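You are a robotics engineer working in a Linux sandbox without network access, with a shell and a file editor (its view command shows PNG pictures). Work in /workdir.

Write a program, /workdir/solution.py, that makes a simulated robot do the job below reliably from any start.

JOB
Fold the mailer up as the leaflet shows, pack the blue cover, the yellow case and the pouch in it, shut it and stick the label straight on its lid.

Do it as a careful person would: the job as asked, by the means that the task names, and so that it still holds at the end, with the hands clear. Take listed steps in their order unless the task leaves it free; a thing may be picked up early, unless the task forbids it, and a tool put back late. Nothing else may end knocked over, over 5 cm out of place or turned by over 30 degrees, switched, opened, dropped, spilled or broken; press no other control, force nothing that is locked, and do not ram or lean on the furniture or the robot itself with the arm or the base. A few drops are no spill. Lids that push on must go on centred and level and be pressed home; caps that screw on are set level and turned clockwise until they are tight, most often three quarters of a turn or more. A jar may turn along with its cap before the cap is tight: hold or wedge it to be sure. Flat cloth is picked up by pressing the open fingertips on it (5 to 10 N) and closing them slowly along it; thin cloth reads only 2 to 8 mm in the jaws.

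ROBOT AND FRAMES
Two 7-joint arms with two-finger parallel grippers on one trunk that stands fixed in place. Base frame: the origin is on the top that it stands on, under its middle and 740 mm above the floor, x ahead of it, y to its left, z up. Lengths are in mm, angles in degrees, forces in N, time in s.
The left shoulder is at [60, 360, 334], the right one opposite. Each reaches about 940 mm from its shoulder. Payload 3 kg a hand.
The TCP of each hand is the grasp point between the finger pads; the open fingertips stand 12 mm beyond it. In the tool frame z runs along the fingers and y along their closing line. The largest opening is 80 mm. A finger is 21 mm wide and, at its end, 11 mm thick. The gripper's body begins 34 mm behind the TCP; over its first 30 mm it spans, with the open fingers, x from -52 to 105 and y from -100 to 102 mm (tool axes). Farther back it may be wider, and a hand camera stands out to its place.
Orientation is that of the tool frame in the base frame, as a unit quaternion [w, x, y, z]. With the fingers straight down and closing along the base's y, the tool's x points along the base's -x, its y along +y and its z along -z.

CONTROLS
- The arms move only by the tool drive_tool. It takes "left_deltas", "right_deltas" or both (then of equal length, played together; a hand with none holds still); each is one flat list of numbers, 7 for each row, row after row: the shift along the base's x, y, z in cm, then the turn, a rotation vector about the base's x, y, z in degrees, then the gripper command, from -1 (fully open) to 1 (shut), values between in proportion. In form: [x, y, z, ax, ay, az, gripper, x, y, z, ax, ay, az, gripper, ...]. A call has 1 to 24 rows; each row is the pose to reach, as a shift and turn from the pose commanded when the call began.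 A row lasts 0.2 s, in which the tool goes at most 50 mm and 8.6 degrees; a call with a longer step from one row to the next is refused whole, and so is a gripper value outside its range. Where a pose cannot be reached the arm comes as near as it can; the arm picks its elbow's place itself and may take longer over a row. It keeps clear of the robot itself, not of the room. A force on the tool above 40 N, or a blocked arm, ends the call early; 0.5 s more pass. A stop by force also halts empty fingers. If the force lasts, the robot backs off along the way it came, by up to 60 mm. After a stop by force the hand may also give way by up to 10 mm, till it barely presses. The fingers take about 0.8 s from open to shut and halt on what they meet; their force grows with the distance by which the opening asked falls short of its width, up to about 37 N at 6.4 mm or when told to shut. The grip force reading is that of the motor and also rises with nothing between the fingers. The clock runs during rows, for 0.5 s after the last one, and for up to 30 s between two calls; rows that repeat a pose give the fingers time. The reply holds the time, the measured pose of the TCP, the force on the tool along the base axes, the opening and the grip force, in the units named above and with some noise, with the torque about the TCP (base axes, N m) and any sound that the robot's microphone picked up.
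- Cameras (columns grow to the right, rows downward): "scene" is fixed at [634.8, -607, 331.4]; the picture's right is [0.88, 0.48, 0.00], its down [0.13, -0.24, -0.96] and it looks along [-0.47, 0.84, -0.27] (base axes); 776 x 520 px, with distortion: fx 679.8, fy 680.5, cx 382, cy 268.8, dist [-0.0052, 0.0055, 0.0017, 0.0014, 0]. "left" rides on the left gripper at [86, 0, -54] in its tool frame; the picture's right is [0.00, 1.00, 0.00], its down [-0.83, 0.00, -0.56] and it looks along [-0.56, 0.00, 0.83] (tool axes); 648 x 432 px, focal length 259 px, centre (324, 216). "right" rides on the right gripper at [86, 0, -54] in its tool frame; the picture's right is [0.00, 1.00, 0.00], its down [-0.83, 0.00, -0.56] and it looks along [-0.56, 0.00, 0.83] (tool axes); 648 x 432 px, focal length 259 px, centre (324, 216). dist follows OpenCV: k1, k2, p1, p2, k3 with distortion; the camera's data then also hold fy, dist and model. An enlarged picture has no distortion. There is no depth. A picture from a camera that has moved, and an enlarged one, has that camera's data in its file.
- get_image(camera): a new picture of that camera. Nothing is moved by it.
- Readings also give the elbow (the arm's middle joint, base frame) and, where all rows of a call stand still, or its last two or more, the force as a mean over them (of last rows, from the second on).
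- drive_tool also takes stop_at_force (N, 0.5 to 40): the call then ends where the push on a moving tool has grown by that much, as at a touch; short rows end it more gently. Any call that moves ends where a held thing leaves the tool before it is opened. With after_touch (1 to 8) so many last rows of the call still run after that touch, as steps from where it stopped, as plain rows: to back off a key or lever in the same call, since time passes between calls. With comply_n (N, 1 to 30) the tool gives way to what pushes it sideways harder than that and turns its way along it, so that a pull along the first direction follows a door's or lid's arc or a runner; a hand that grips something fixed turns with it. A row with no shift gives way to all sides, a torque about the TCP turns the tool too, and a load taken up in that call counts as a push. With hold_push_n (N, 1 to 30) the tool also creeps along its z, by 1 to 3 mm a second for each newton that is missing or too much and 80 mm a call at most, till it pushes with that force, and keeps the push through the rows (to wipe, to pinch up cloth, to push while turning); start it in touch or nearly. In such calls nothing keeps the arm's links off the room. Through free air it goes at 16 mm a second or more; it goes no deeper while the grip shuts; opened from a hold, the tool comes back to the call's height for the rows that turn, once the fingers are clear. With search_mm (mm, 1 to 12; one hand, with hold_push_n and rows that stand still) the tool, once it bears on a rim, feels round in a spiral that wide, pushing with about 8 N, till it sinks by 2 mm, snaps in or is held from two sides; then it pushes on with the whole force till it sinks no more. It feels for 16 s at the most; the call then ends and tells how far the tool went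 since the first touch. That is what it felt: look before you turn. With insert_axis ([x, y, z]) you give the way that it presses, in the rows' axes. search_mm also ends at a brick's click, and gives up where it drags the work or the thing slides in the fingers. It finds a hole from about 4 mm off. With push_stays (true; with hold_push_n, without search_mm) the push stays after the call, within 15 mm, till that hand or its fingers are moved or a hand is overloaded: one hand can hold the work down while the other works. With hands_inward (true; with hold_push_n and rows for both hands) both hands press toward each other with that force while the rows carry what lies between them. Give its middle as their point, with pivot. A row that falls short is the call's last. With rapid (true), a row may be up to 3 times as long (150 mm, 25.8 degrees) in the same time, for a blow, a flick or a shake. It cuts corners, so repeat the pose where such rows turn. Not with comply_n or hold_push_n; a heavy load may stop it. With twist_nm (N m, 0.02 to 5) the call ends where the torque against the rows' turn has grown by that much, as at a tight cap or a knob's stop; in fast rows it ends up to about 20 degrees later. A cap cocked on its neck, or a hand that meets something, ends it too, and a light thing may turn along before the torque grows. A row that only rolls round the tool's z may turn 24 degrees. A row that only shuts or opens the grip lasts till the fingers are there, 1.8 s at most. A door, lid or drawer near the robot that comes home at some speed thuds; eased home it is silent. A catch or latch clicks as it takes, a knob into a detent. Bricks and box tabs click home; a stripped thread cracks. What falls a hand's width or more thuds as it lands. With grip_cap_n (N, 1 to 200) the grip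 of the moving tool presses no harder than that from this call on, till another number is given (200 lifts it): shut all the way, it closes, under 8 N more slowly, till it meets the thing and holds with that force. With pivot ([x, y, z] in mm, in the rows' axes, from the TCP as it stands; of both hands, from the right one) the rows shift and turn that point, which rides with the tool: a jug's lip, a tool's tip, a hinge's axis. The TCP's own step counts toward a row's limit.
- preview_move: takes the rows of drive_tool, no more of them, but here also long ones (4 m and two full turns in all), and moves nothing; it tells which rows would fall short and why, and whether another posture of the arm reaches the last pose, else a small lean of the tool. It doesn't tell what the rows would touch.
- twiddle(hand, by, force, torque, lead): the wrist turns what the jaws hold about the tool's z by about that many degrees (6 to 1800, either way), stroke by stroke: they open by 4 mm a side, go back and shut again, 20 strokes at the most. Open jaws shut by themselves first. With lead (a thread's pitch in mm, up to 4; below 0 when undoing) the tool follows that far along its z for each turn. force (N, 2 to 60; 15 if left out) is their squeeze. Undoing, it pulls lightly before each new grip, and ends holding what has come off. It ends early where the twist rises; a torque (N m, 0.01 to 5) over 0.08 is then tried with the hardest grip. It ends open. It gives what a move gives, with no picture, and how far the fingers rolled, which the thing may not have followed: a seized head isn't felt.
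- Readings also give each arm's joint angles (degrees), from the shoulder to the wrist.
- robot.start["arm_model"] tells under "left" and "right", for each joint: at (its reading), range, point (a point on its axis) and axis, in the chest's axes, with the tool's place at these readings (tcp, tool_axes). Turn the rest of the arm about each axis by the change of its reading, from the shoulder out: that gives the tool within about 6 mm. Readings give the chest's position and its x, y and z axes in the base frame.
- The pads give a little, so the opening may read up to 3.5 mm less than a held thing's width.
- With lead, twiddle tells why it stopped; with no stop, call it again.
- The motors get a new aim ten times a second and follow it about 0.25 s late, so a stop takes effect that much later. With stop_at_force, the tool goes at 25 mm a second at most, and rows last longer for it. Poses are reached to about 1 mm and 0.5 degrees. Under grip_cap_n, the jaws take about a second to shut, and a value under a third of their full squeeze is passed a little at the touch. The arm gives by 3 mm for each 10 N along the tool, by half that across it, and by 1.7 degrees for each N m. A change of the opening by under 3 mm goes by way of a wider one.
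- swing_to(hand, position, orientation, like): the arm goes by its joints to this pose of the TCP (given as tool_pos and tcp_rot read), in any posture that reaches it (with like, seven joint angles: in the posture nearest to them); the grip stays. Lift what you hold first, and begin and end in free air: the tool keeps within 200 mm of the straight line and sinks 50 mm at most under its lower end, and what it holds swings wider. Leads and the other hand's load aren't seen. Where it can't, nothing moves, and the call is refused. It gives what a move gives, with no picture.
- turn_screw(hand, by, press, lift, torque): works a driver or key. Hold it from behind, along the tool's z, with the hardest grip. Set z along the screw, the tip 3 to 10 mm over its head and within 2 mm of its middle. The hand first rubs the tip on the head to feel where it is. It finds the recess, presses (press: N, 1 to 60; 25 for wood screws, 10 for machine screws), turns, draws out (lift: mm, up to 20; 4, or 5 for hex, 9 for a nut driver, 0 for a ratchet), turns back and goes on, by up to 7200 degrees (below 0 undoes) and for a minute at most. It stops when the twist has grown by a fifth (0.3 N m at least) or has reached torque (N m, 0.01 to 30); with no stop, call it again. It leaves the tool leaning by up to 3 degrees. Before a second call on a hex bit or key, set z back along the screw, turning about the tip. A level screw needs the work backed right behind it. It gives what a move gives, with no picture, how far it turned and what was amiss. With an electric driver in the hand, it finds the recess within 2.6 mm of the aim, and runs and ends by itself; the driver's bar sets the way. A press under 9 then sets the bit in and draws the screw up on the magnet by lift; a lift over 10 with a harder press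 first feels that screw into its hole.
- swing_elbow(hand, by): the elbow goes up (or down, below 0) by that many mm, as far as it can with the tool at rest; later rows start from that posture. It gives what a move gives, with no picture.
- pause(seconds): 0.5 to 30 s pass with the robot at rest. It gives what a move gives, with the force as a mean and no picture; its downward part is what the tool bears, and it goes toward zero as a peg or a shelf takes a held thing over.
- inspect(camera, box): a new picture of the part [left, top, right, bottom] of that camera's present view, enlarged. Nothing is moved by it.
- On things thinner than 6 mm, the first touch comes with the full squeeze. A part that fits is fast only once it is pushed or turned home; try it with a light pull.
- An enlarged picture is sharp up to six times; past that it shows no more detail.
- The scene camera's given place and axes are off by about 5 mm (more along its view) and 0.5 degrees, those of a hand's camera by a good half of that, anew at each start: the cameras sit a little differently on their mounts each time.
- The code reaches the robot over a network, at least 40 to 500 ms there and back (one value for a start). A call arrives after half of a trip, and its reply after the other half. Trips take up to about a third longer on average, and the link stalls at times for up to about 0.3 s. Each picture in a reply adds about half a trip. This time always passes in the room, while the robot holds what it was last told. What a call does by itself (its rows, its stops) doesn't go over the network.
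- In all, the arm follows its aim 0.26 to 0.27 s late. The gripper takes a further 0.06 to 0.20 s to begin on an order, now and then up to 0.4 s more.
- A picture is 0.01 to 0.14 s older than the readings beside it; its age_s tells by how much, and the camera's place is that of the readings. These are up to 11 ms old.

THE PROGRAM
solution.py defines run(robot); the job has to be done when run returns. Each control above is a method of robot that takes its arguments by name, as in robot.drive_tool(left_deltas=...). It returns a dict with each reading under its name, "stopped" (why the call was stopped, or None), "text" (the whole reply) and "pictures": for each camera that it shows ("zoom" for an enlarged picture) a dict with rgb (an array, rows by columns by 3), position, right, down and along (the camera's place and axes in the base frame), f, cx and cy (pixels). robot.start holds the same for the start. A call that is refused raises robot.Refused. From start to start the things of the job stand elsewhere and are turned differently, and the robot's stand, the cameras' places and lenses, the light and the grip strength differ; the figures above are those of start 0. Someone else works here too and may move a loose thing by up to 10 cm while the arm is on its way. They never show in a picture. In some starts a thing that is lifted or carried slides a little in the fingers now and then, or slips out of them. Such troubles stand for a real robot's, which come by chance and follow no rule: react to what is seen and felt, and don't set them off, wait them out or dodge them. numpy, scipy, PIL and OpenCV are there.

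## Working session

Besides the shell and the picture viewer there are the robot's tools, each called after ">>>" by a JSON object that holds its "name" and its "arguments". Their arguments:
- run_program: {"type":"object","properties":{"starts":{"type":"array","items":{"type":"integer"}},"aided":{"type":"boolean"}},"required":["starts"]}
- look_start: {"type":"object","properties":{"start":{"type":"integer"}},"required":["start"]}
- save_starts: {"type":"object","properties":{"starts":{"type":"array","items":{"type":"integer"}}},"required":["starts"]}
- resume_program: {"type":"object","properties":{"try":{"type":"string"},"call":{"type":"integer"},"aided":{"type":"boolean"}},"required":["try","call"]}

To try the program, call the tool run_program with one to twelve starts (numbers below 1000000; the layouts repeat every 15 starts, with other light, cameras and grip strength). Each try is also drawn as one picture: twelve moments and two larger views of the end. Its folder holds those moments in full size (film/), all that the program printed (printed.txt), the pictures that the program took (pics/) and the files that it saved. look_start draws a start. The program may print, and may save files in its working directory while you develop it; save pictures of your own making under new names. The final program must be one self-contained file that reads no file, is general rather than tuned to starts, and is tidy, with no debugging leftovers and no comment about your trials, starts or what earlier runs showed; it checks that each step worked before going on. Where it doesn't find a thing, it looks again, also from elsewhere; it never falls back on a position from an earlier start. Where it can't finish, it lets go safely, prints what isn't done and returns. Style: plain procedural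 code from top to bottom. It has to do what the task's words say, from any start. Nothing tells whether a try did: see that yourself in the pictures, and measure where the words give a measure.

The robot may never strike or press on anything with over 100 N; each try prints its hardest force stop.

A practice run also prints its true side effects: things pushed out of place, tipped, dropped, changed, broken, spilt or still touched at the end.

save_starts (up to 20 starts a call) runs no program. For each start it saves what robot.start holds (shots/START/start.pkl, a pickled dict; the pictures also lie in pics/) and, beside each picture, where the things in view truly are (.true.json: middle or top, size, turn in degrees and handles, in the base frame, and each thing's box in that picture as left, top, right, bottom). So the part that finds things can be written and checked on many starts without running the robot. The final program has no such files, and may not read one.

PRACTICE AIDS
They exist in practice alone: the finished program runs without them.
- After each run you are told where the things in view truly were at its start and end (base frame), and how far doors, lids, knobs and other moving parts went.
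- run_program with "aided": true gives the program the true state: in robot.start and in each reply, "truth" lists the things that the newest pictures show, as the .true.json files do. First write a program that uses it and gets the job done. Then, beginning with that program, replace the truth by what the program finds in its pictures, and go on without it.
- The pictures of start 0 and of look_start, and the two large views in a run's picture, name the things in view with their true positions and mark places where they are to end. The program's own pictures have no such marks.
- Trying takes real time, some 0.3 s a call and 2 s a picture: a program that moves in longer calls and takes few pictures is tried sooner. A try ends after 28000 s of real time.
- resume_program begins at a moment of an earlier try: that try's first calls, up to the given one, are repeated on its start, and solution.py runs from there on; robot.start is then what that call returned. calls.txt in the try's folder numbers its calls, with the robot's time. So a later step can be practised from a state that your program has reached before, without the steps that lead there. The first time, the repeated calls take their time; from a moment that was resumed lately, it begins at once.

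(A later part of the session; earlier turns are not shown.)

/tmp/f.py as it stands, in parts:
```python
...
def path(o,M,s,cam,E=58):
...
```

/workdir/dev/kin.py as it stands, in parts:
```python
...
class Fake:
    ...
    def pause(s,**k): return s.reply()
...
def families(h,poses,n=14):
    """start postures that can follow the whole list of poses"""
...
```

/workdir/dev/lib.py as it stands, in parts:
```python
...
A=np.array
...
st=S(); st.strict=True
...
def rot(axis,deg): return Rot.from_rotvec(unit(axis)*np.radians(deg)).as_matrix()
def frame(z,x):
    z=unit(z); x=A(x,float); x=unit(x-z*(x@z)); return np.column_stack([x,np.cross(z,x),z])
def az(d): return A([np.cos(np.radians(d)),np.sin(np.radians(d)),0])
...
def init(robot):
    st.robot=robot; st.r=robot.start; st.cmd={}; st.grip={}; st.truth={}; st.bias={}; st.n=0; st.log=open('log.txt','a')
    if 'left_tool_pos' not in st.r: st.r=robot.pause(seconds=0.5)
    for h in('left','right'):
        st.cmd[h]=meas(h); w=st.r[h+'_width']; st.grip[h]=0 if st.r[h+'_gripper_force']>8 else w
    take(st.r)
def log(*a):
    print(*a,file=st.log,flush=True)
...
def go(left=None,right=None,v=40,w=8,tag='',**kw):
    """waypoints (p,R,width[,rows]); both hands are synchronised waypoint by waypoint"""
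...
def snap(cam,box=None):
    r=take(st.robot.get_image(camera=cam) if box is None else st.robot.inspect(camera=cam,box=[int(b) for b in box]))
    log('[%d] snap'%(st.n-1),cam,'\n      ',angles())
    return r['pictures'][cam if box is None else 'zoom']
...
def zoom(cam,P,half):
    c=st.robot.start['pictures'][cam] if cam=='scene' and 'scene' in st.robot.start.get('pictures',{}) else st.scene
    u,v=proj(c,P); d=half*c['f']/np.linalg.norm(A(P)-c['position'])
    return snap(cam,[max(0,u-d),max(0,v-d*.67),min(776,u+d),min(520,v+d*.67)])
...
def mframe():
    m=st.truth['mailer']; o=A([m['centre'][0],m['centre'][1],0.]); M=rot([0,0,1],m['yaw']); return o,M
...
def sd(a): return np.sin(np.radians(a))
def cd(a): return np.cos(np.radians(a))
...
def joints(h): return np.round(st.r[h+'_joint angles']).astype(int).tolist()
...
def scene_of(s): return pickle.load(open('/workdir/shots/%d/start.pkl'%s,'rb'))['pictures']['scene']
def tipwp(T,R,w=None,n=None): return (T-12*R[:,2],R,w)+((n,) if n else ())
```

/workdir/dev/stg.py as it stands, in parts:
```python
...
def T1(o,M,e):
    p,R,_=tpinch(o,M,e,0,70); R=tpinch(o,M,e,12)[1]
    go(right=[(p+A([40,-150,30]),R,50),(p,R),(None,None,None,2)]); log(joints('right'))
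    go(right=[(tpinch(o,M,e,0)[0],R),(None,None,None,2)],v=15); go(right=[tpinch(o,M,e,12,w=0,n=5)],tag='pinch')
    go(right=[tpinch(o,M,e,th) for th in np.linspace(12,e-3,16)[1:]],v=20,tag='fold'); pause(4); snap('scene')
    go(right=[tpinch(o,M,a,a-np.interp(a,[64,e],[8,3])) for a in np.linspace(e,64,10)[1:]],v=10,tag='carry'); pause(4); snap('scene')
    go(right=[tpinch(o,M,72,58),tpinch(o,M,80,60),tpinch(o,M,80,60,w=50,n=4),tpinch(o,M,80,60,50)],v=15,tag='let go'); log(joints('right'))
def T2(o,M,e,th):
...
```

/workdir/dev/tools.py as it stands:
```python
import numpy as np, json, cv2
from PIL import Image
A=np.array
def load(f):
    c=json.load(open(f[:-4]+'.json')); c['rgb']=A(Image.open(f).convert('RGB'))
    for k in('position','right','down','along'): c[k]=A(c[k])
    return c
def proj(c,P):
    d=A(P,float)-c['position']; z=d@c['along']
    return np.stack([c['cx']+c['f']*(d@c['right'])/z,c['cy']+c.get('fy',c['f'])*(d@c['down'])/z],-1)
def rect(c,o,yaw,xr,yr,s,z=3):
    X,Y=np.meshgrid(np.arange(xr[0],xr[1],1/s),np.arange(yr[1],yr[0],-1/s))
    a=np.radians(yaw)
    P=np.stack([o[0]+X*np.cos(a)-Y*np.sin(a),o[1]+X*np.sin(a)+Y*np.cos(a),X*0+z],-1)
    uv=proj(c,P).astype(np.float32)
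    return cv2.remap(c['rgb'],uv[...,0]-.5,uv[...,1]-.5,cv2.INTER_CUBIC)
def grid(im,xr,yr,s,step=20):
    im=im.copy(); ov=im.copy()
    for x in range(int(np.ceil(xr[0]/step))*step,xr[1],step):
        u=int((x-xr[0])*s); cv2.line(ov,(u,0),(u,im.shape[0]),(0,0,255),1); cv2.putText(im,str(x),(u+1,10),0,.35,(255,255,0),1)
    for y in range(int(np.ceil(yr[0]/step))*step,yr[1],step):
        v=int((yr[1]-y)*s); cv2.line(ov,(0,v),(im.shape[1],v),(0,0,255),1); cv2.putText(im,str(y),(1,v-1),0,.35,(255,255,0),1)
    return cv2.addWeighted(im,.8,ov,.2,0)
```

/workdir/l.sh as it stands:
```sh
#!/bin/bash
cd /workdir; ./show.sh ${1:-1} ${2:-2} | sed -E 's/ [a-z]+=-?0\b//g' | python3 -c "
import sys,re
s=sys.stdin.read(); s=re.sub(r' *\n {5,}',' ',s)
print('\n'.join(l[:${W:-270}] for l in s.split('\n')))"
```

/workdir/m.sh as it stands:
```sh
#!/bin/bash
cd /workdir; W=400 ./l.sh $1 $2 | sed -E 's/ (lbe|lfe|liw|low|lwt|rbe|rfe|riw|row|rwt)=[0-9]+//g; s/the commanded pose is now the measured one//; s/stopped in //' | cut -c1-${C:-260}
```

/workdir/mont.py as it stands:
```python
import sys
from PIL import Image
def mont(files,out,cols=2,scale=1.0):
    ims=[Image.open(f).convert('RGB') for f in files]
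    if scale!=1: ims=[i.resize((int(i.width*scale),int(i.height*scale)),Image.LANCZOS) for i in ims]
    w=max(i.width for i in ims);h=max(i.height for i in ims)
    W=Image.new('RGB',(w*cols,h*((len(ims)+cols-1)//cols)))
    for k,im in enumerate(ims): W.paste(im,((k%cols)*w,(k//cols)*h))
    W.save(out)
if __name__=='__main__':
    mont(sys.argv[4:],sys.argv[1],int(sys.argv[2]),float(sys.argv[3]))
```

View /tmp/a.png

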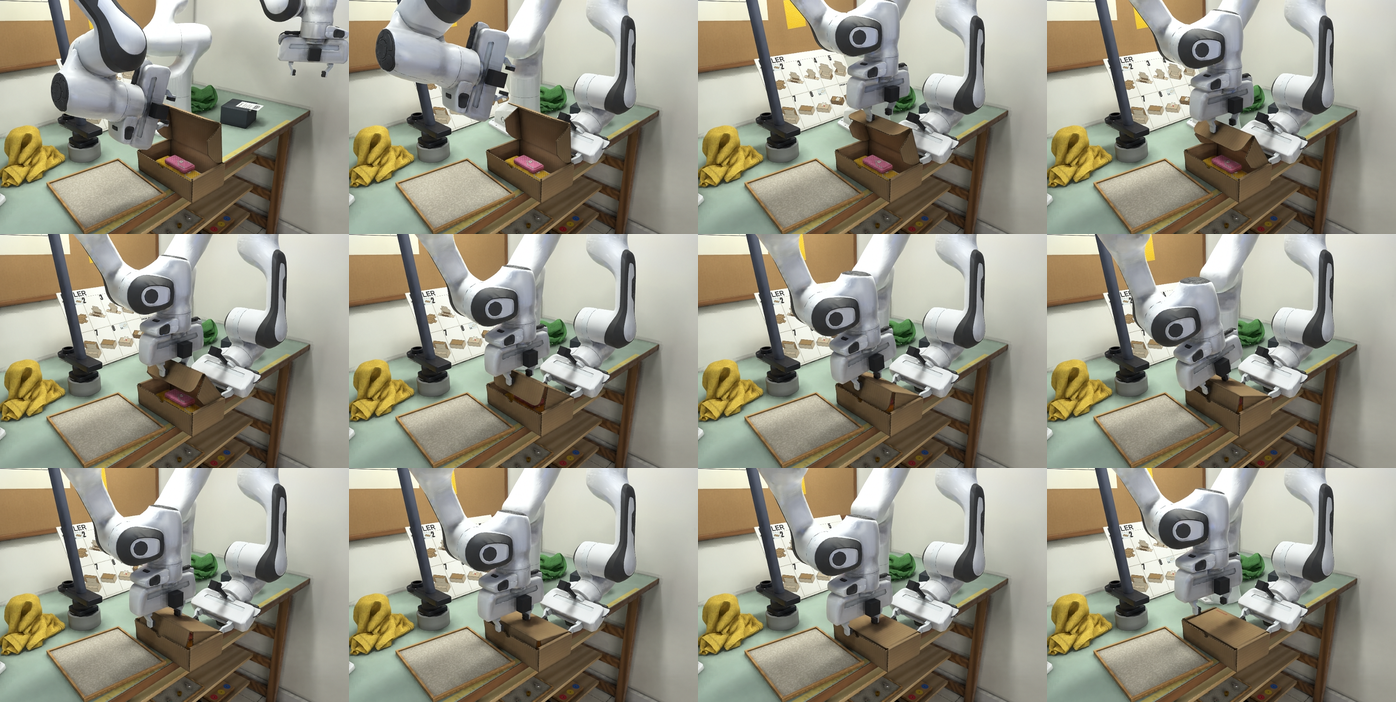

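```bash
cd /workdir
tail -2 runs/054_start11/calls.txt; python3 - <<'E'
import json,glob
for f in sorted(glob.glob('/workdir/shots/11/pics/*.true.json')):
    d=json.load(open(f)); d=d if isinstance(d,list) else d.get('things',d)
    for t in d:
        if 'label' in t['name'] or 'goal' in t['name'] or 'inside' in t['name']: print(f[-22:],t)
E
cat >> dev/stg.py <<'E'
def lab(c,u,p,out=0,up=0,w=None,n=None,deep=12):
    """fingertips `deep` inside the label's free edge"""
    return tipwp(c+(35-deep+out)*u+up*Z,frame(-u*cd(p)-Z*sd(p),Z),w,n)
E
cat > /tmp/k.py <<'E'
import sys; sys.path.insert(0,'/workdir/dev')
from stg import *; import kin
o=A([304,103,0.]); M=rot(Z,-4)
for x,y,yw in[(233,601,101),(286,633,123),(231,586,60),(148,624,63),(162,624,98),(187,628,117),(248,551,97)]:
  c=A([x,y,75.]); u=az(yw-90); print(x,y,yw)
  for cam in(1,-1):
    P=[lab(c,u,35,60,10),lab(c,u,35),lab(c,u,35,40,80),lab(A([400,350,200]),az(0),50),lab(o+66*Z,M[:,0],60,0,70),lab(o+66*Z,M[:,0],60,0,5)]
    print(' cam',cam); kin.families('left',[(p[0],p[1]@np.diag([cam,cam,1])) for p in P],8)
E
python3 /tmp/k.py
```

```text
225 515.9 s pause
226 515.9 s get_image
ics/000_left.true.json {'name': 'mailer inside', 'top': [250.0, 263.0, 3.0], 'size': [172.0, 91.0], 'yaw': 91.0}
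ics/000_left.true.json {'name': 'label', 'centre': [233.0, 601.0, 75.0], 'size': [70.0, 90.0, 0.0], 'yaw': 101.0, 'tilt': 0, 'foot_top_z': [74.0, 76.0]}
ics/000_left.true.json {'name': 'label feeder', 'centre': [196.0, 594.0, 38.0], 'size': [120.0, 118.0, 75.0], 'yaw': 101.0, 'tilt': 0, 'foot_top_z': [0.0, 75.0]}
cs/000_right.true.json {'name': 'mailer inside', 'top': [250.0, 263.0, 3.0], 'size': [172.0, 91.0], 'yaw': 91.0}
cs/000_right.true.json {'name': 'label', 'centre': [233.0, 601.0, 75.0], 'size': [70.0, 90.0, 0.0], 'yaw': 101.0, 'tilt': 0, 'foot_top_z': [74.0, 76.0]}
cs/000_right.true.json {'name': 'label feeder', 'centre': [196.0, 594.0, 38.0], 'size': [120.0, 118.0, 75.0], 'yaw': 101.0, 'tilt': 0, 'foot_top_z': [0.0, 75.0]}
cs/000_scene.true.json {'name': 'mailer inside', 'top': [250.0, 263.0, 3.0], 'size': [172.0, 91.0], 'yaw': 91.0}
cs/000_scene.true.json {'name': 'label', 'centre': [233.0, 601.0, 75.0], 'size': [70.0, 90.0, 0.0], 'yaw': 101.0, 'tilt': 0, 'foot_top_z': [74.0, 76.0], 'box': [524, 225, 587, 246]}
cs/000_scene.true.json {'name': 'label feeder', 'centre': [196.0, 594.0, 38.0], 'size': [120.0, 118.0, 75.0], 'yaw': 101.0, 'tilt': 0, 'foot_top_z': [0.0, 75.0], 'box': [489, 219, 576, 286]}
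233 601 101
 cam 1
    [-56, 28, 22, 125, -27, 85, -4] -> [-5, 18, 40, 143, 5, 49, 28] margin 31
    [6, 34, -40, 126, -2, 78, -27] -> [43, 14, -5, 142, 22, 52, 15] margin 31
    [-26, 26, -9, 126, -16, 80, -14] -> [14, 15, 23, 143, 13, 50, 22] margin 31
 cam -1
    [-76, 35, 42, 124, -36, 91, -176] -> [-39, 45, 69, 141, -33, 56, -123] margin 29
    [-49, 27, 14, 125, -24, 83, -187] -> [-24, 27, 58, 143, -10, 49, -140] margin 21
286 633 123
 cam 1
    [-55, 38, 13, 104, -14, 94, -1] -> [-2, 17, 38, 143, 7, 49, 27] margin 31
    [-11, 44, -35, 105, 10, 93, -22] -> [37, 14, 1, 142, 21, 51, 17] margin 31
 cam -1
    [-61, 39, 20, 104, -17, 95, -178] -> [-37, 41, 67, 142, -28, 54, -126] margin 31
    [82, -72, -111, 100, -49, 116, -151] -> [136, -57, -107, 140, -45, 63, -114] margin 27
231 586 60
 cam 1
    [-57, 19, 39, 146, -48, 77, -7] -> [-8, 19, 44, 143, 3, 49, 30] margin 21
    [-21, 15, 5, 147, -40, 69, -13] -> [9, 16, 28, 143, 12, 49, 24] margin 21
    [21, 18, -36, 148, -30, 63, -22] -> [44, 14, -6, 142, 23, 52, 15] margin 19
 cam -1
    [-43, 17, 26, 146, -45, 73, -190] -> [-19, 24, 53, 143, -4, 49, -144] margin 9
    [-13, 15, -3, 147, -39, 68, -195] -> [-2, 18, 38, 143, 7, 49, -153] margin 8
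148 624 63
 cam 1
    [-60, 11, 30, 156, -53, 68, -10] -> [-5, 18, 41, 143, 5, 49, 28] margin 12
    [-28, 9, -1, 156, -49, 64, -13] -> [10, 15, 26, 143, 12, 49, 23] margin 12
    [15, 12, -42, 157, -42, 58, -19] -> [44, 14, -6, 142, 23, 52, 15] margin 12
 cam -1
    [69, -50, -104, 152, -75, 104, -176] -> [136, -57, -107, 140, -45, 63, -114] margin 16
    [-33, 9, 4, 156, -50, 64, -193] -> [2, 17, 34, 143, 9, 49, -154] margin 6
    [-8, 10, -21, 157, -46, 61, -195] -> [23, 14, 14, 143, 17, 50, -160] margin 8
162 624 98
 cam 1
    [-59, 22, 18, 135, -33, 79, -8] -> [-4, 18, 39, 143, 6, 49, 28] margin 30
    [-30, 21, -11, 136, -24, 74, -16] -> [13, 15, 24, 143, 13, 50, 22] margin 29
    [6, 29, -45, 137, -9, 69, -29] -> [44, 14, -6, 142, 23, 52, 15] margin 28
 cam -1
    [68, -62, -108, 130, -61, 112, -163] -> [136, -57, -107, 140, -45, 63, -114] margin 28
    [-57, 22, 16, 135, -32, 78, -189] -> [-20, 24, 54, 143, -6, 49, -143] margin 15
187 628 117
 cam 1
    [-59, 28, 12, 123, -21, 84, -6] -> [-2, 17, 37, 143, 7, 49, 27] margin 31
    [-5, 36, -42, 124, 3, 80, -28] -> [41, 14, -3, 142, 22, 52, 16] margin 31
    [-31, 28, -16, 124, -11, 81, -15] -> [16, 15, 21, 143, 14, 50, 22] margin 31
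 cam -1
    [68, -66, -110, 118, -54, 113, -156] -> [136, -57, -107, 140, -45, 63, -114] margin 28
    [-86, 35, 39, 122, -32, 91, -176] -> [-32, 34, 64, 142, -20, 51, -132] margin 28
    [-59, 28, 11, 123, -21, 84, -186] -> [-23, 26, 56, 143, -8, 49, -141] margin 22
248 551 97
 cam 1
    [-54, 27, 27, 129, -25, 84, 0] -> [-6, 19, 42, 143, 5, 49, 29] margin 31
    [13, 31, -39, 130, -1, 78, -23] -> [45, 14, -7, 142, 23, 52, 15] margin 31
    [-21, 24, -5, 130, -15, 80, -11] -> [14, 15, 23, 143, 13, 50, 22] margin 31
 cam -1
    [-73, 34, 45, 128, -34, 89, -173] -> [-39, 45, 69, 141, -33, 56, -123] margin 32
    [-39, 25, 12, 129, -20, 82, -185] -> [-22, 25, 56, 143, -7, 49, -142] margin 23
```

```bash
cd /workdir; cat > solution.py <<'E'
import sys; sys.path.insert(0,'/workdir/dev')
from stg import *
def run(robot):
    init(robot); st.scene=scene_of(11); st.grip['right']=80; st.grip['left']=80
    snap('scene'); o,M=mframe(); X,Y,Z=M.T
    t=st.truth['label']; c=A(t['centre']); u=az(t['yaw']-90)
    p=st.cmd['left'][0]
    go(left=[(p+50*Y,None),(p+90*Y+100*X+80*Z,None)],right=[(st.cmd['right'][0]+60*Z,None),(A([300,-100,250]),None)])
    go(left=[lab(c,u,35,120,70,30)]); snap('left'); go(left=[lab(c,u,35,40,0,30),(None,None,None,2)]); snap('left'); zoom('scene',c,90)
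    go(left=[lab(c,u,35),(None,None,None,2)],v=10); snap('left'); log(joints('left'))
    go(left=[lab(c,u,35,w=0,n=5)],tag='pinch'); zoom('scene',c,90); snap('left')
    go(left=[lab(c,u,35,5,15)],v=4,tag='lift'); zoom('scene',c,90); log(st.truth['label'])
    go(left=[lab(c,u,35,20,45)],v=4,tag='lift'); zoom('scene',c,90); log(st.truth['label'])
    go(left=[lab(c,u,35,60,80)],v=10,tag='lift'); pause(2); zoom('scene',c+60*u+60*Z,90); snap('left'); log(st.truth['label'])
E
```

```text
(no output)
```

>>> {"name": "resume_program", "arguments": {"try": "054_start11", "call": 226, "aided": true}}

```text
start 11: the program crashed; ended at 516 s after 1 calls; force stops 0; side effects: none; picture: runs/055_start11/film.png
truly, at the start (base frame, mm): mailer middle [254.0, 264.0, 2.0], turned 91.0 degrees; blue cover middle [135.0, -120.0, 14.0], turned 88.0 degrees; mailer inside top [250.0, 263.0, 3.0], turned 91.0 degrees; yellow case middle [212.0, -122.0, 14.0], turned 88.0 degrees; pouch middle [285.0, -124.0, 14.0], turned 88.0 degrees; label middle [233.0, 601.0, 75.0], turned 101.0 degrees; mailer right front ear middle [341.0, 397.0, 2.0], turned to -0.0 degrees (shut 90.0, open 0.0); mailer right inner wall middle [250.0, 473.0, 2.0], turned to 0.0 degrees (shut 90.0, open 0.0); mailer right wall top middle [251.0, 438.0, 2.0], turned to 0.0 degrees (shut 90.0, open 0.0); mailer right outer wall middle [251.0, 403.0, 2.0], turned to -0.0 degrees (shut 90.0, open 0.0); mailer front wall middle [345.0, 265.0, 2.0], turned to -0.0 degrees (shut 90.0, open 0.0); label feeder middle [196.0, 594.0, 38.0], turned 101.0 degrees; mailer left front ear middle [346.0, 134.0, 2.0], turned to -0.0 degrees (shut 90.0, open 0.0); mailer right back ear middle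 [162.0, 393.0, 2.0], turned to 0.0 degrees (shut 90.0, open 0.0)
truly, at the end (base frame, mm): mailer middle [304.0, 104.0, 2.0], turned -4.0 degrees; mailer back wall middle [308.0, 165.0, 33.0], turned to 87.1 degrees (shut 90.0, open 0.0); mailer lid middle [304.0, 109.0, 62.0], turned to 95.2 degrees (shut 90.0, open 0.0); mailer right lid wing middle [401.0, 102.0, 39.0], turned to 89.1 degrees (shut 90.0, open 0.0); mailer tuck flap middle [300.0, 50.0, 32.0], turned to 83.8 degrees (shut 90.0, open 0.0); mailer front wall middle [300.0, 42.0, 33.0], turned to 84.1 degrees (shut 90.0, open 0.0); mailer right inner wall middle [405.0, 97.0, 34.0], turned to 90.0 degrees (shut 90.0, open 0.0); mailer right wall top middle [409.0, 97.0, 65.0], turned to 89.3 degrees (shut 90.0, open 0.0); mailer right outer wall middle [412.0, 97.0, 33.0], turned to 89.5 degrees (shut 90.0, open 0.0); mailer left wall top middle [199.0, 112.0, 65.0], turned to 80.0 degrees (shut 90.0, open 0.0); mailer left lid wing middle [207.0, 116.0, 39.0], turned to 89.6 degrees (shut 90.0, open 0.0); mailer left front ear middle [197.0, 76.0, 34.0], turned to 89.5 degrees (shut 90.0, open 0.0); mailer left inner wall middle [203.0, 112.0, 35.0], turned to 99.2 degrees (shut 90.0, open 0.0); mailer left outer wall middle [196.0, 112.0, 33.0], turned to 89.6 degrees (shut 90.0, open 0.0); mailer right front ear middle [406.0, 61.0, 34.0], turned to 89.5 degrees (shut 90.0, open 0.0); mailer left back ear middle [202.0, 146.0, 33.0], turned to 89.5 degrees (shut 90.0, open 0.0)
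truly, parts that move: mailer right front ear turns from 90 (shut) to 0 (open) degrees: -0 at the start, -0 to 89.5 on the way, 89.5 at the end; mailer right inner wall turns from 90 (shut) to 0 (open) degrees: 0 at the start, 0 to 90 on the way, 90 at the end; mailer right wall top turns from 90 (shut) to 0 (open) degrees: 0 at the start, 0 to 89.4 on the way, 89.3 at the end; mailer right outer wall turns from 90 (shut) to 0 (open) degrees: -0 at the start, -0 to 89.5 on the way, 89.5 at the end; mailer front wall turns from 90 (shut) to 0 (open) degrees: -0 at the start, -0 to 84.2 on the way, 84.1 at the end; mailer left front ear turns from 90 (shut) to 0 (open) degrees: -0 at the start, -0 to 89.5 on the way, 89.5 at the end; mailer right back ear turns from 90 (shut) to 0 (open) degrees: 0 at the start, 0 to 0 on the way, 0 at the end; mailer tuck flap turns from 90 (shut) to 0 (open) degrees: 0.4 at the start, 0.4 to 105 on the way, 83.8 at the end
Traceback (most recent call last):
  File "solution.py", line 6, in run
    t=st.truth['label']; c=A(t['centre']); u=az(t['yaw']-90)
      ~~~~~~~~^^^^^^^^^
KeyError: 'label'
```

```bash
cd /workdir; sed -i "s/t=st.truth\['label'\]; c=A(t\['centre'\]); u=az(t\['yaw'\]-90)/c=A([233,601,75.]); u=az(11)/" solution.py
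```

```text
(no output)
```

>>> {"name": "resume_program", "arguments": {"try": "054_start11", "call": 226, "aided": true}}

```text
start 11: the program ran to its end; ended at 535 s after 20 calls; force stops 0; side effects: none; picture: runs/056_start11/film.png
truly, at the start (base frame, mm): mailer middle [254.0, 264.0, 2.0], turned 91.0 degrees; blue cover middle [135.0, -120.0, 14.0], turned 88.0 degrees; mailer inside top [250.0, 263.0, 3.0], turned 91.0 degrees; yellow case middle [212.0, -122.0, 14.0], turned 88.0 degrees; pouch middle [285.0, -124.0, 14.0], turned 88.0 degrees; label middle [233.0, 601.0, 75.0], turned 101.0 degrees; mailer right front ear middle [341.0, 397.0, 2.0], turned to -0.0 degrees (shut 90.0, open 0.0); mailer right inner wall middle [250.0, 473.0, 2.0], turned to 0.0 degrees (shut 90.0, open 0.0); mailer right wall top middle [251.0, 438.0, 2.0], turned to 0.0 degrees (shut 90.0, open 0.0); mailer right outer wall middle [251.0, 403.0, 2.0], turned to -0.0 degrees (shut 90.0, open 0.0); mailer front wall middle [345.0, 265.0, 2.0], turned to -0.0 degrees (shut 90.0, open 0.0); label feeder middle [196.0, 594.0, 38.0], turned 101.0 degrees; mailer left front ear middle [346.0, 134.0, 2.0], turned to -0.0 degrees (shut 90.0, open 0.0); mailer right back ear middle [162.0, 393.0, 2.0], turned to 0.0 degrees (shut 90.0, open 0.0)
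truly, at the end (base frame, mm): mailer middle [304.0, 104.0, 2.0], turned -4.0 degrees; label middle [261.0, 613.0, 44.0], turned 101.0 degrees; label feeder middle [196.0, 594.0, 38.0], turned 101.0 degrees; mailer front wall middle [300.0, 42.0, 33.0], turned to 84.1 degrees (shut 90.0, open 0.0); order tray middle [211.0, -74.0, 6.0], turned 82.0 degrees; mailer tuck flap middle [300.0, 50.0, 32.0], turned to 83.8 degrees (shut 90.0, open 0.0); mailer lid middle [304.0, 109.0, 62.0], turned to 95.2 degrees (shut 90.0, open 0.0); mailer right front ear middle [406.0, 61.0, 34.0], turned to 89.5 degrees (shut 90.0, open 0.0); mailer right wall top middle [409.0, 97.0, 65.0], turned to 89.3 degrees (shut 90.0, open 0.0); mailer left wall top middle [199.0, 112.0, 65.0], turned to 80.0 degrees (shut 90.0, open 0.0); mailer right lid wing middle [401.0, 102.0, 39.0], turned to 89.1 degrees (shut 90.0, open 0.0); mailer right inner wall middle [405.0, 97.0, 34.0], turned to 90.0 degrees (shut 90.0, open 0.0); mailer right outer wall middle [412.0, 97.0, 33.0], turned to 89.5 degrees (shut 90.0, open 0.0); mailer left inner wall middle [203.0, 112.0, 35.0], turned to 99.2 degrees (shut 90.0, open 0.0); mailer left outer wall middle [196.0, 112.0, 33.0], turned to 89.6 degrees (shut 90.0, open 0.0); mailer back wall middle [308.0, 165.0, 33.0], turned to 87.1 degrees (shut 90.0, open 0.0)
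truly, parts that move: mailer right front ear turns from 90 (shut) to 0 (open) degrees: -0 at the start, -0 to 89.5 on the way, 89.5 at the end; mailer right inner wall turns from 90 (shut) to 0 (open) degrees: 0 at the start, 0 to 90 on the way, 90 at the end; mailer right wall top turns from 90 (shut) to 0 (open) degrees: 0 at the start, 0 to 89.3 on the way, 89.3 at the end; mailer right outer wall turns from 90 (shut) to 0 (open) degrees: -0 at the start, -0 to 89.5 on the way, 89.5 at the end; mailer front wall turns from 90 (shut) to 0 (open) degrees: -0 at the start, -0 to 84.1 on the way, 84.1 at the end; mailer left front ear turns from 90 (shut) to 0 (open) degrees: -0 at the start, -0 to 89.5 on the way, 89.5 at the end; mailer right back ear turns from 90 (shut) to 0 (open) degrees: 0 at the start, 0 to 89.5 on the way, 89.5 at the end; mailer back wall turns from 90 (shut) to 0 (open) degrees: 87.1 at the start, 87.1 to 87.1 on the way, 87.1 at the end
```

```bash
cd /workdir; C=200 ./m.sh 0.55 4 | sed -E 's/ M\[.*//' | grep -v snap
```

```text
runs/056_start11
[2 t518]  | L [448.6, 272.3, 133.1] F[0.5, 1.4, 0.0] w79.5 | R [300.5, -101.2, 251.4] F[0.3, 0.1, -0.4] w80.0
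[3 t521]  | L [382.6, 627.8, 150.1] F[0.4, -0.2, 0.0] w29.5 | R [300.8, -101.0, 251.1] F[0.7, -0.1, -0.9] w80.0
[5 t522]  | L [306.1, 613.2, 80.7] F[-0.1, -0.0, -0.9] w29.5 | R [300.7, -100.9, 251.1] F[0.2, -0.1, 0.2] w80.0
[8 t524]  | L [265.5, 607.8, 82.7] F[0.4, 0.2, 0.4] w29.5 | R [300.7, -100.9, 251.1] F[-0.1, -0.1, 0.0] w80.0
[-40, 22, 2, 136, -24, 76, -10]
[10 t526] pinch | L [264.7, 608.5, 82.6] F[0.1, 0.1, -0.1] w0.0 | R [300.8, -101.0, 251.1] F[-0.0, 0.0, 0.1] w80.0
[13 t528] lift | L [269.6, 608.2, 96.5] F[-0.2, 0.1, 0.1] w0.0 | R [300.8, -101.0, 251.1] F[-0.8, -0.3, -0.5] w80.0
{'name': 'label', 'centre': [261.0, 613.0, 44.0], 'size': [70.0, 90.0, 0.0], 'yaw': 101.0, 'tilt': 75, 'foot_top_z': [0.0, 87.0]}
[15 t530] lift | L [285.8, 611.3, 127.2] F[1.3, 0.1, -0.2] w0.0 | R [300.8, -101.0, 251.1] F[0.2, -0.3, -0.1] w80.0
{'name': 'label', 'centre': [261.0, 613.0, 44.0], 'size': [70.0, 90.0, 0.0], 'yaw': 101.0, 'tilt': 75, 'foot_top_z': [0.0, 87.0]}
[17 t532] lift | L [322.4, 620.0, 161.5] F[0.1, -0.9, -1.4] w0.0 | R [300.8, -101.0, 251.1] F[0.8, 0.3, -0.7] w80.0
[18 t535] pause | L [322.3, 620.1, 161.5] F[0.0, 0.0, 0.0] w0.0 | R [300.8, -101.0, 251.1] F[0.2, -0.0, 0.0] w80.0
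{'name': 'label', 'centre': [261.0, 613.0, 44.0], 'size': [70.0, 90.0, 0.0], 'yaw': 101.0, 'tilt': 75, 'foot_top_z': [0.0, 87.0]}
```

View /tmp/a.png

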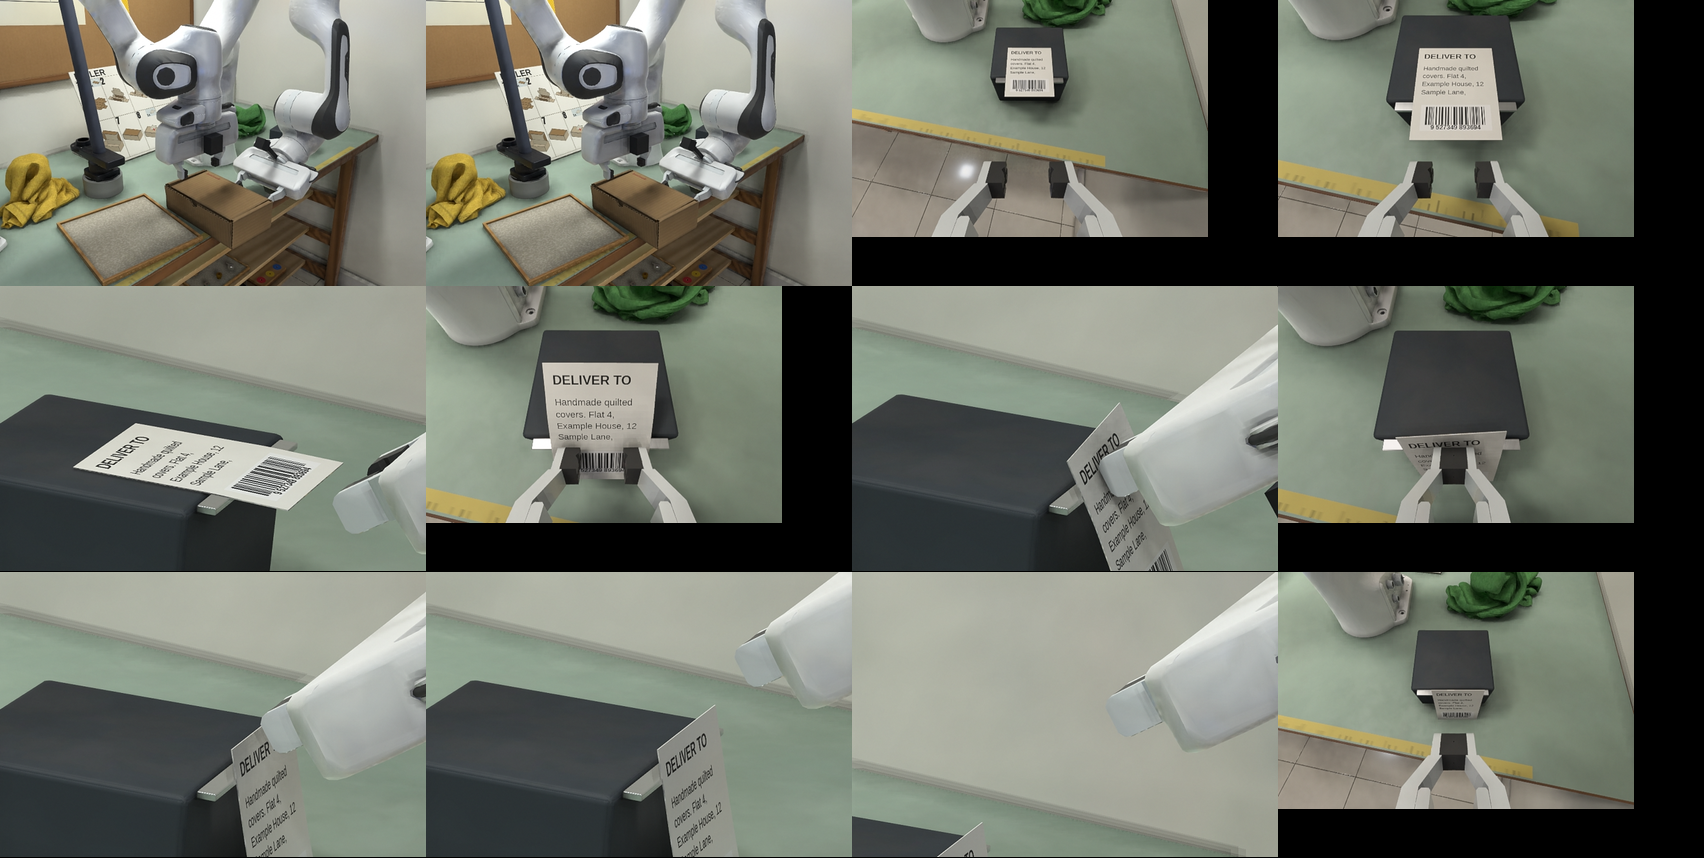

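```bash
cd /workdir
python3 mont.py /tmp/a.png 4 0.5 runs/002_start1/pics/00[1-7]_zoom.png runs/003_start1/pics/*_zoom.png 2>&1 | tail -1; ls runs/003_start1/pics/*.png runs/004_start2/pics/*.png
```

```text
FileNotFoundError: [Errno 2] No such file or directory: 'runs/003_start1/pics/*_zoom.png'
runs/003_start1/pics/000_left.png
runs/003_start1/pics/000_right.png
runs/003_start1/pics/000_scene.png
runs/003_start1/pics/005_right.png
runs/004_start2/pics/000_left.png
runs/004_start2/pics/000_right.png
runs/004_start2/pics/000_scene.png
runs/004_start2/pics/002_right.png
runs/004_start2/pics/003_zoom.png
runs/004_start2/pics/004_scene.png
runs/004_start2/pics/006_right.png
runs/004_start2/pics/007_zoom.png
runs/004_start2/pics/008_zoom.png
runs/004_start2/pics/009_zoom.png
runs/004_start2/pics/010_zoom.png
```

View /tmp/a.png

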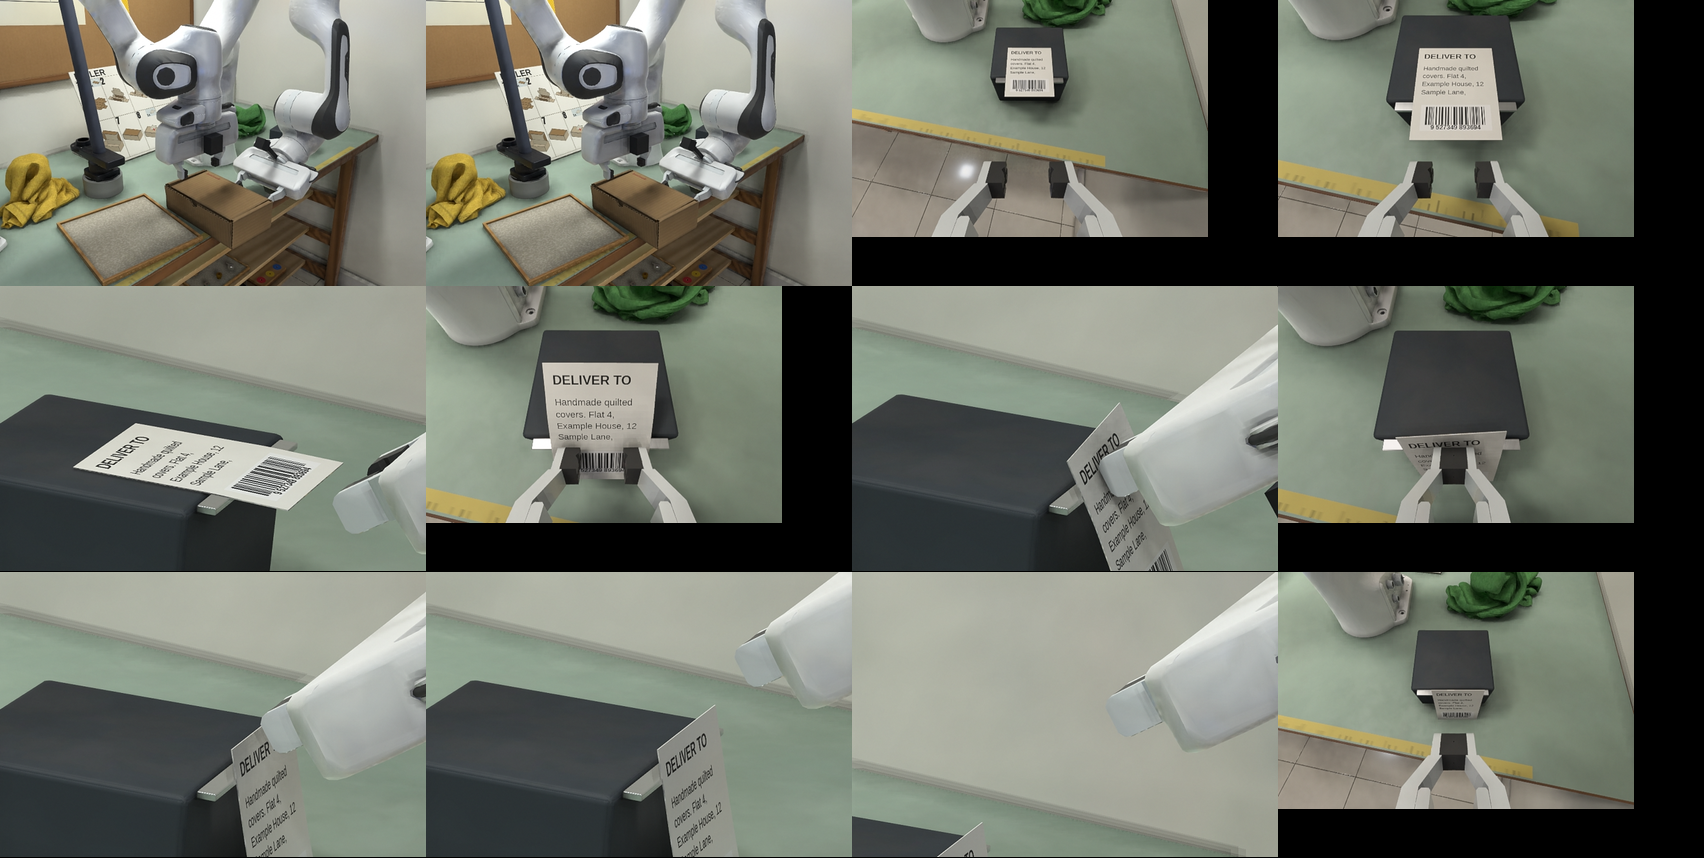

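```bash
cd /workdir; python3 mont.py /tmp/a.png 3 0.55 runs/004_start2/pics/00[3789]_zoom.png runs/004_start2/pics/010_zoom.png
```

```text
(no output)
```

View /tmp/a.png

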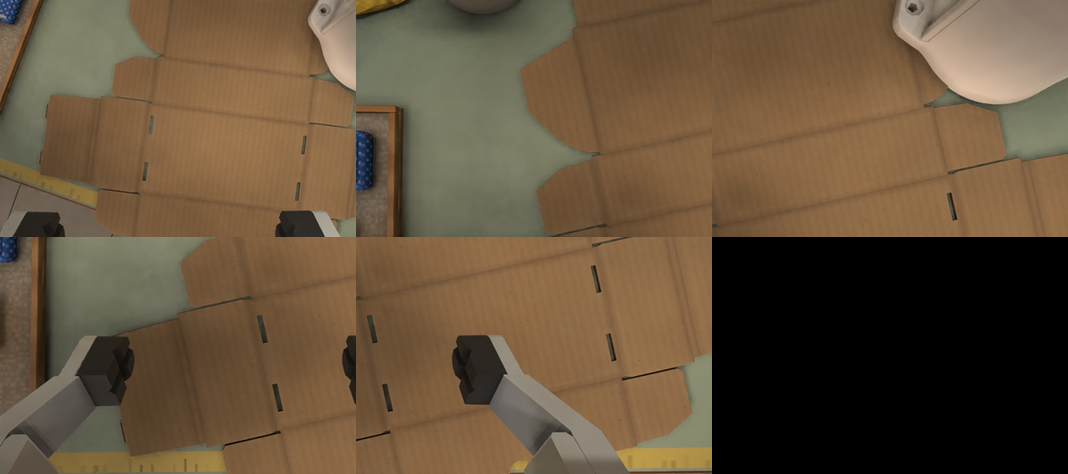

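```bash
cd /workdir; python3 mont.py /tmp/a.png 3 0.6 runs/002_start1/pics/00[1-7]_zoom.png
```

```text
(no output)
```

View /tmp/a.png

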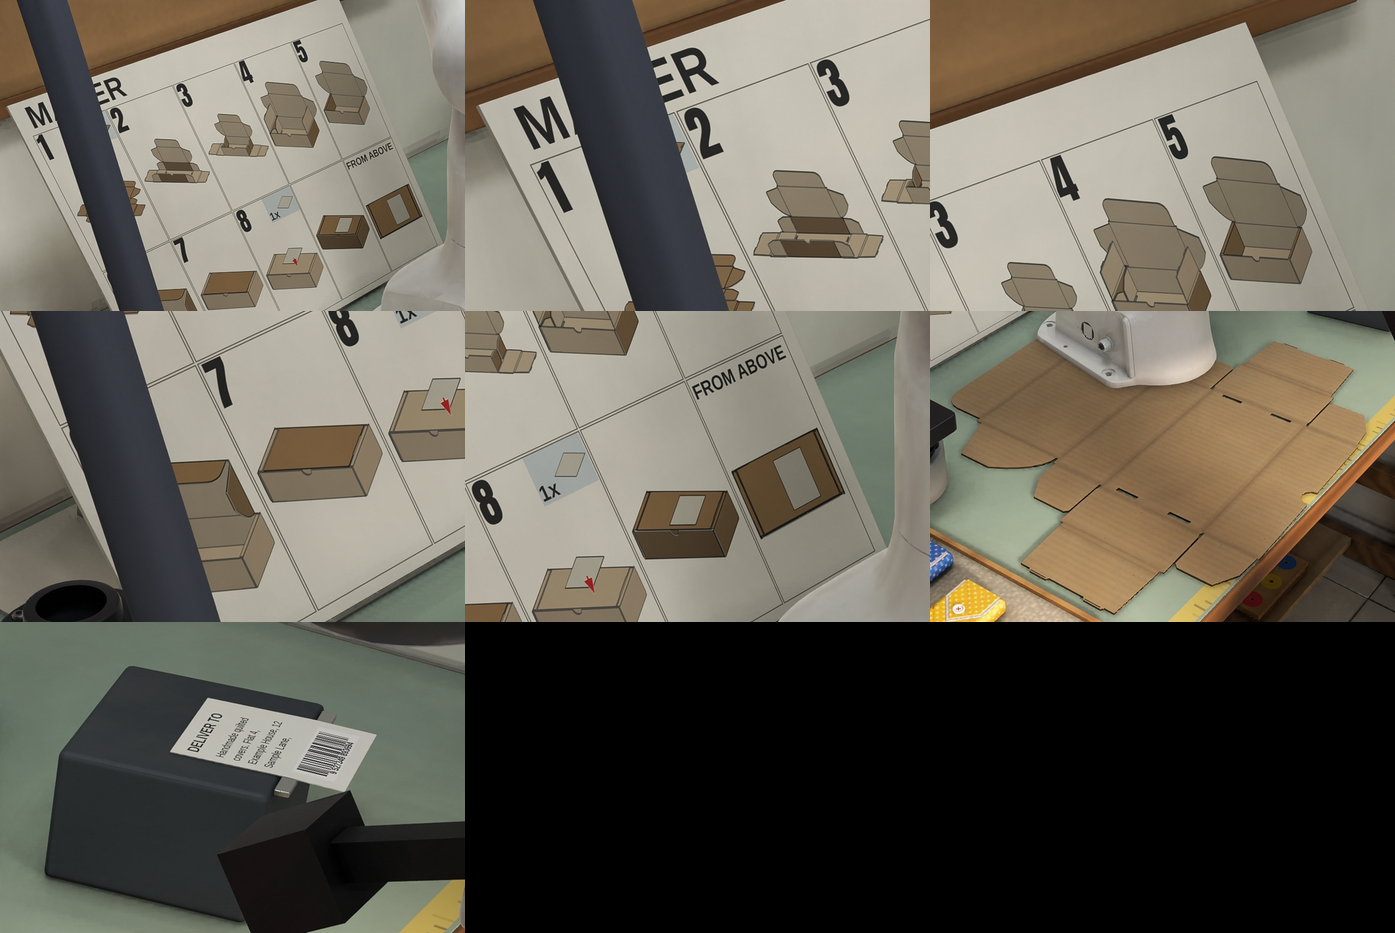

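```bash
cd /workdir; python3 - <<'E'
from PIL import Image
im=Image.open('runs/002_start1/pics/005_zoom.png'); print(im.size)
im.crop((250,160,660,440)).resize((1230,840),Image.LANCZOS).save('/tmp/a.png')
E
```

```text
(776, 519)
```

View /tmp/a.png

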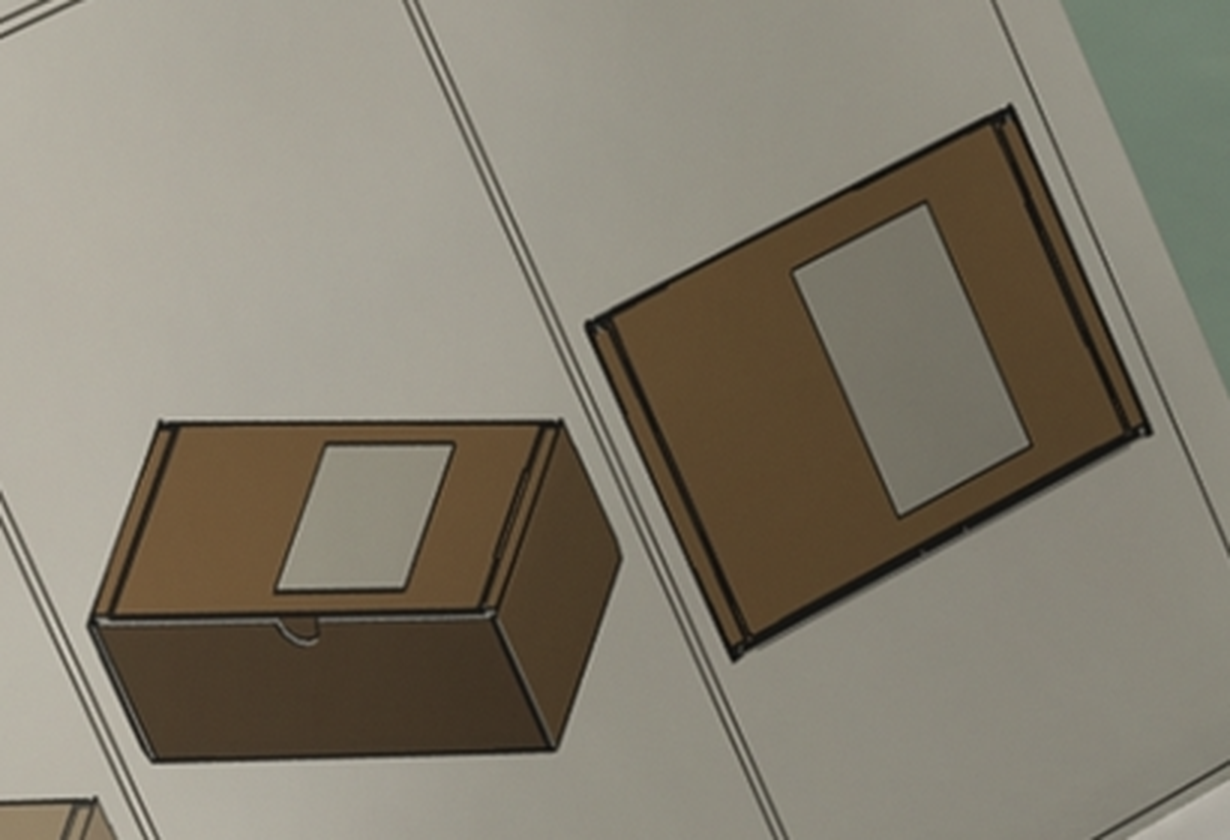

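```bash
cd /workdir
ls runs/056_start11/pics/*left.png; python3 - <<'E'
import sys,glob; sys.path.insert(0,'dev')
from tools import *
f=sorted(glob.glob('runs/056_start11/pics/*left.png'))
ims=[grid(rect(load(g),(233,601),101,(-70,70),(-70,100),4,75),(-70,70),(-70,100),4,10) for g in f[:2]]
Image.fromarray(np.hstack(ims)).save('/tmp/a.png')
E
```

```text
runs/056_start11/pics/291_left.png
runs/056_start11/pics/293_left.png
runs/056_start11/pics/296_left.png
runs/056_start11/pics/299_left.png
runs/056_start11/pics/307_left.png
```

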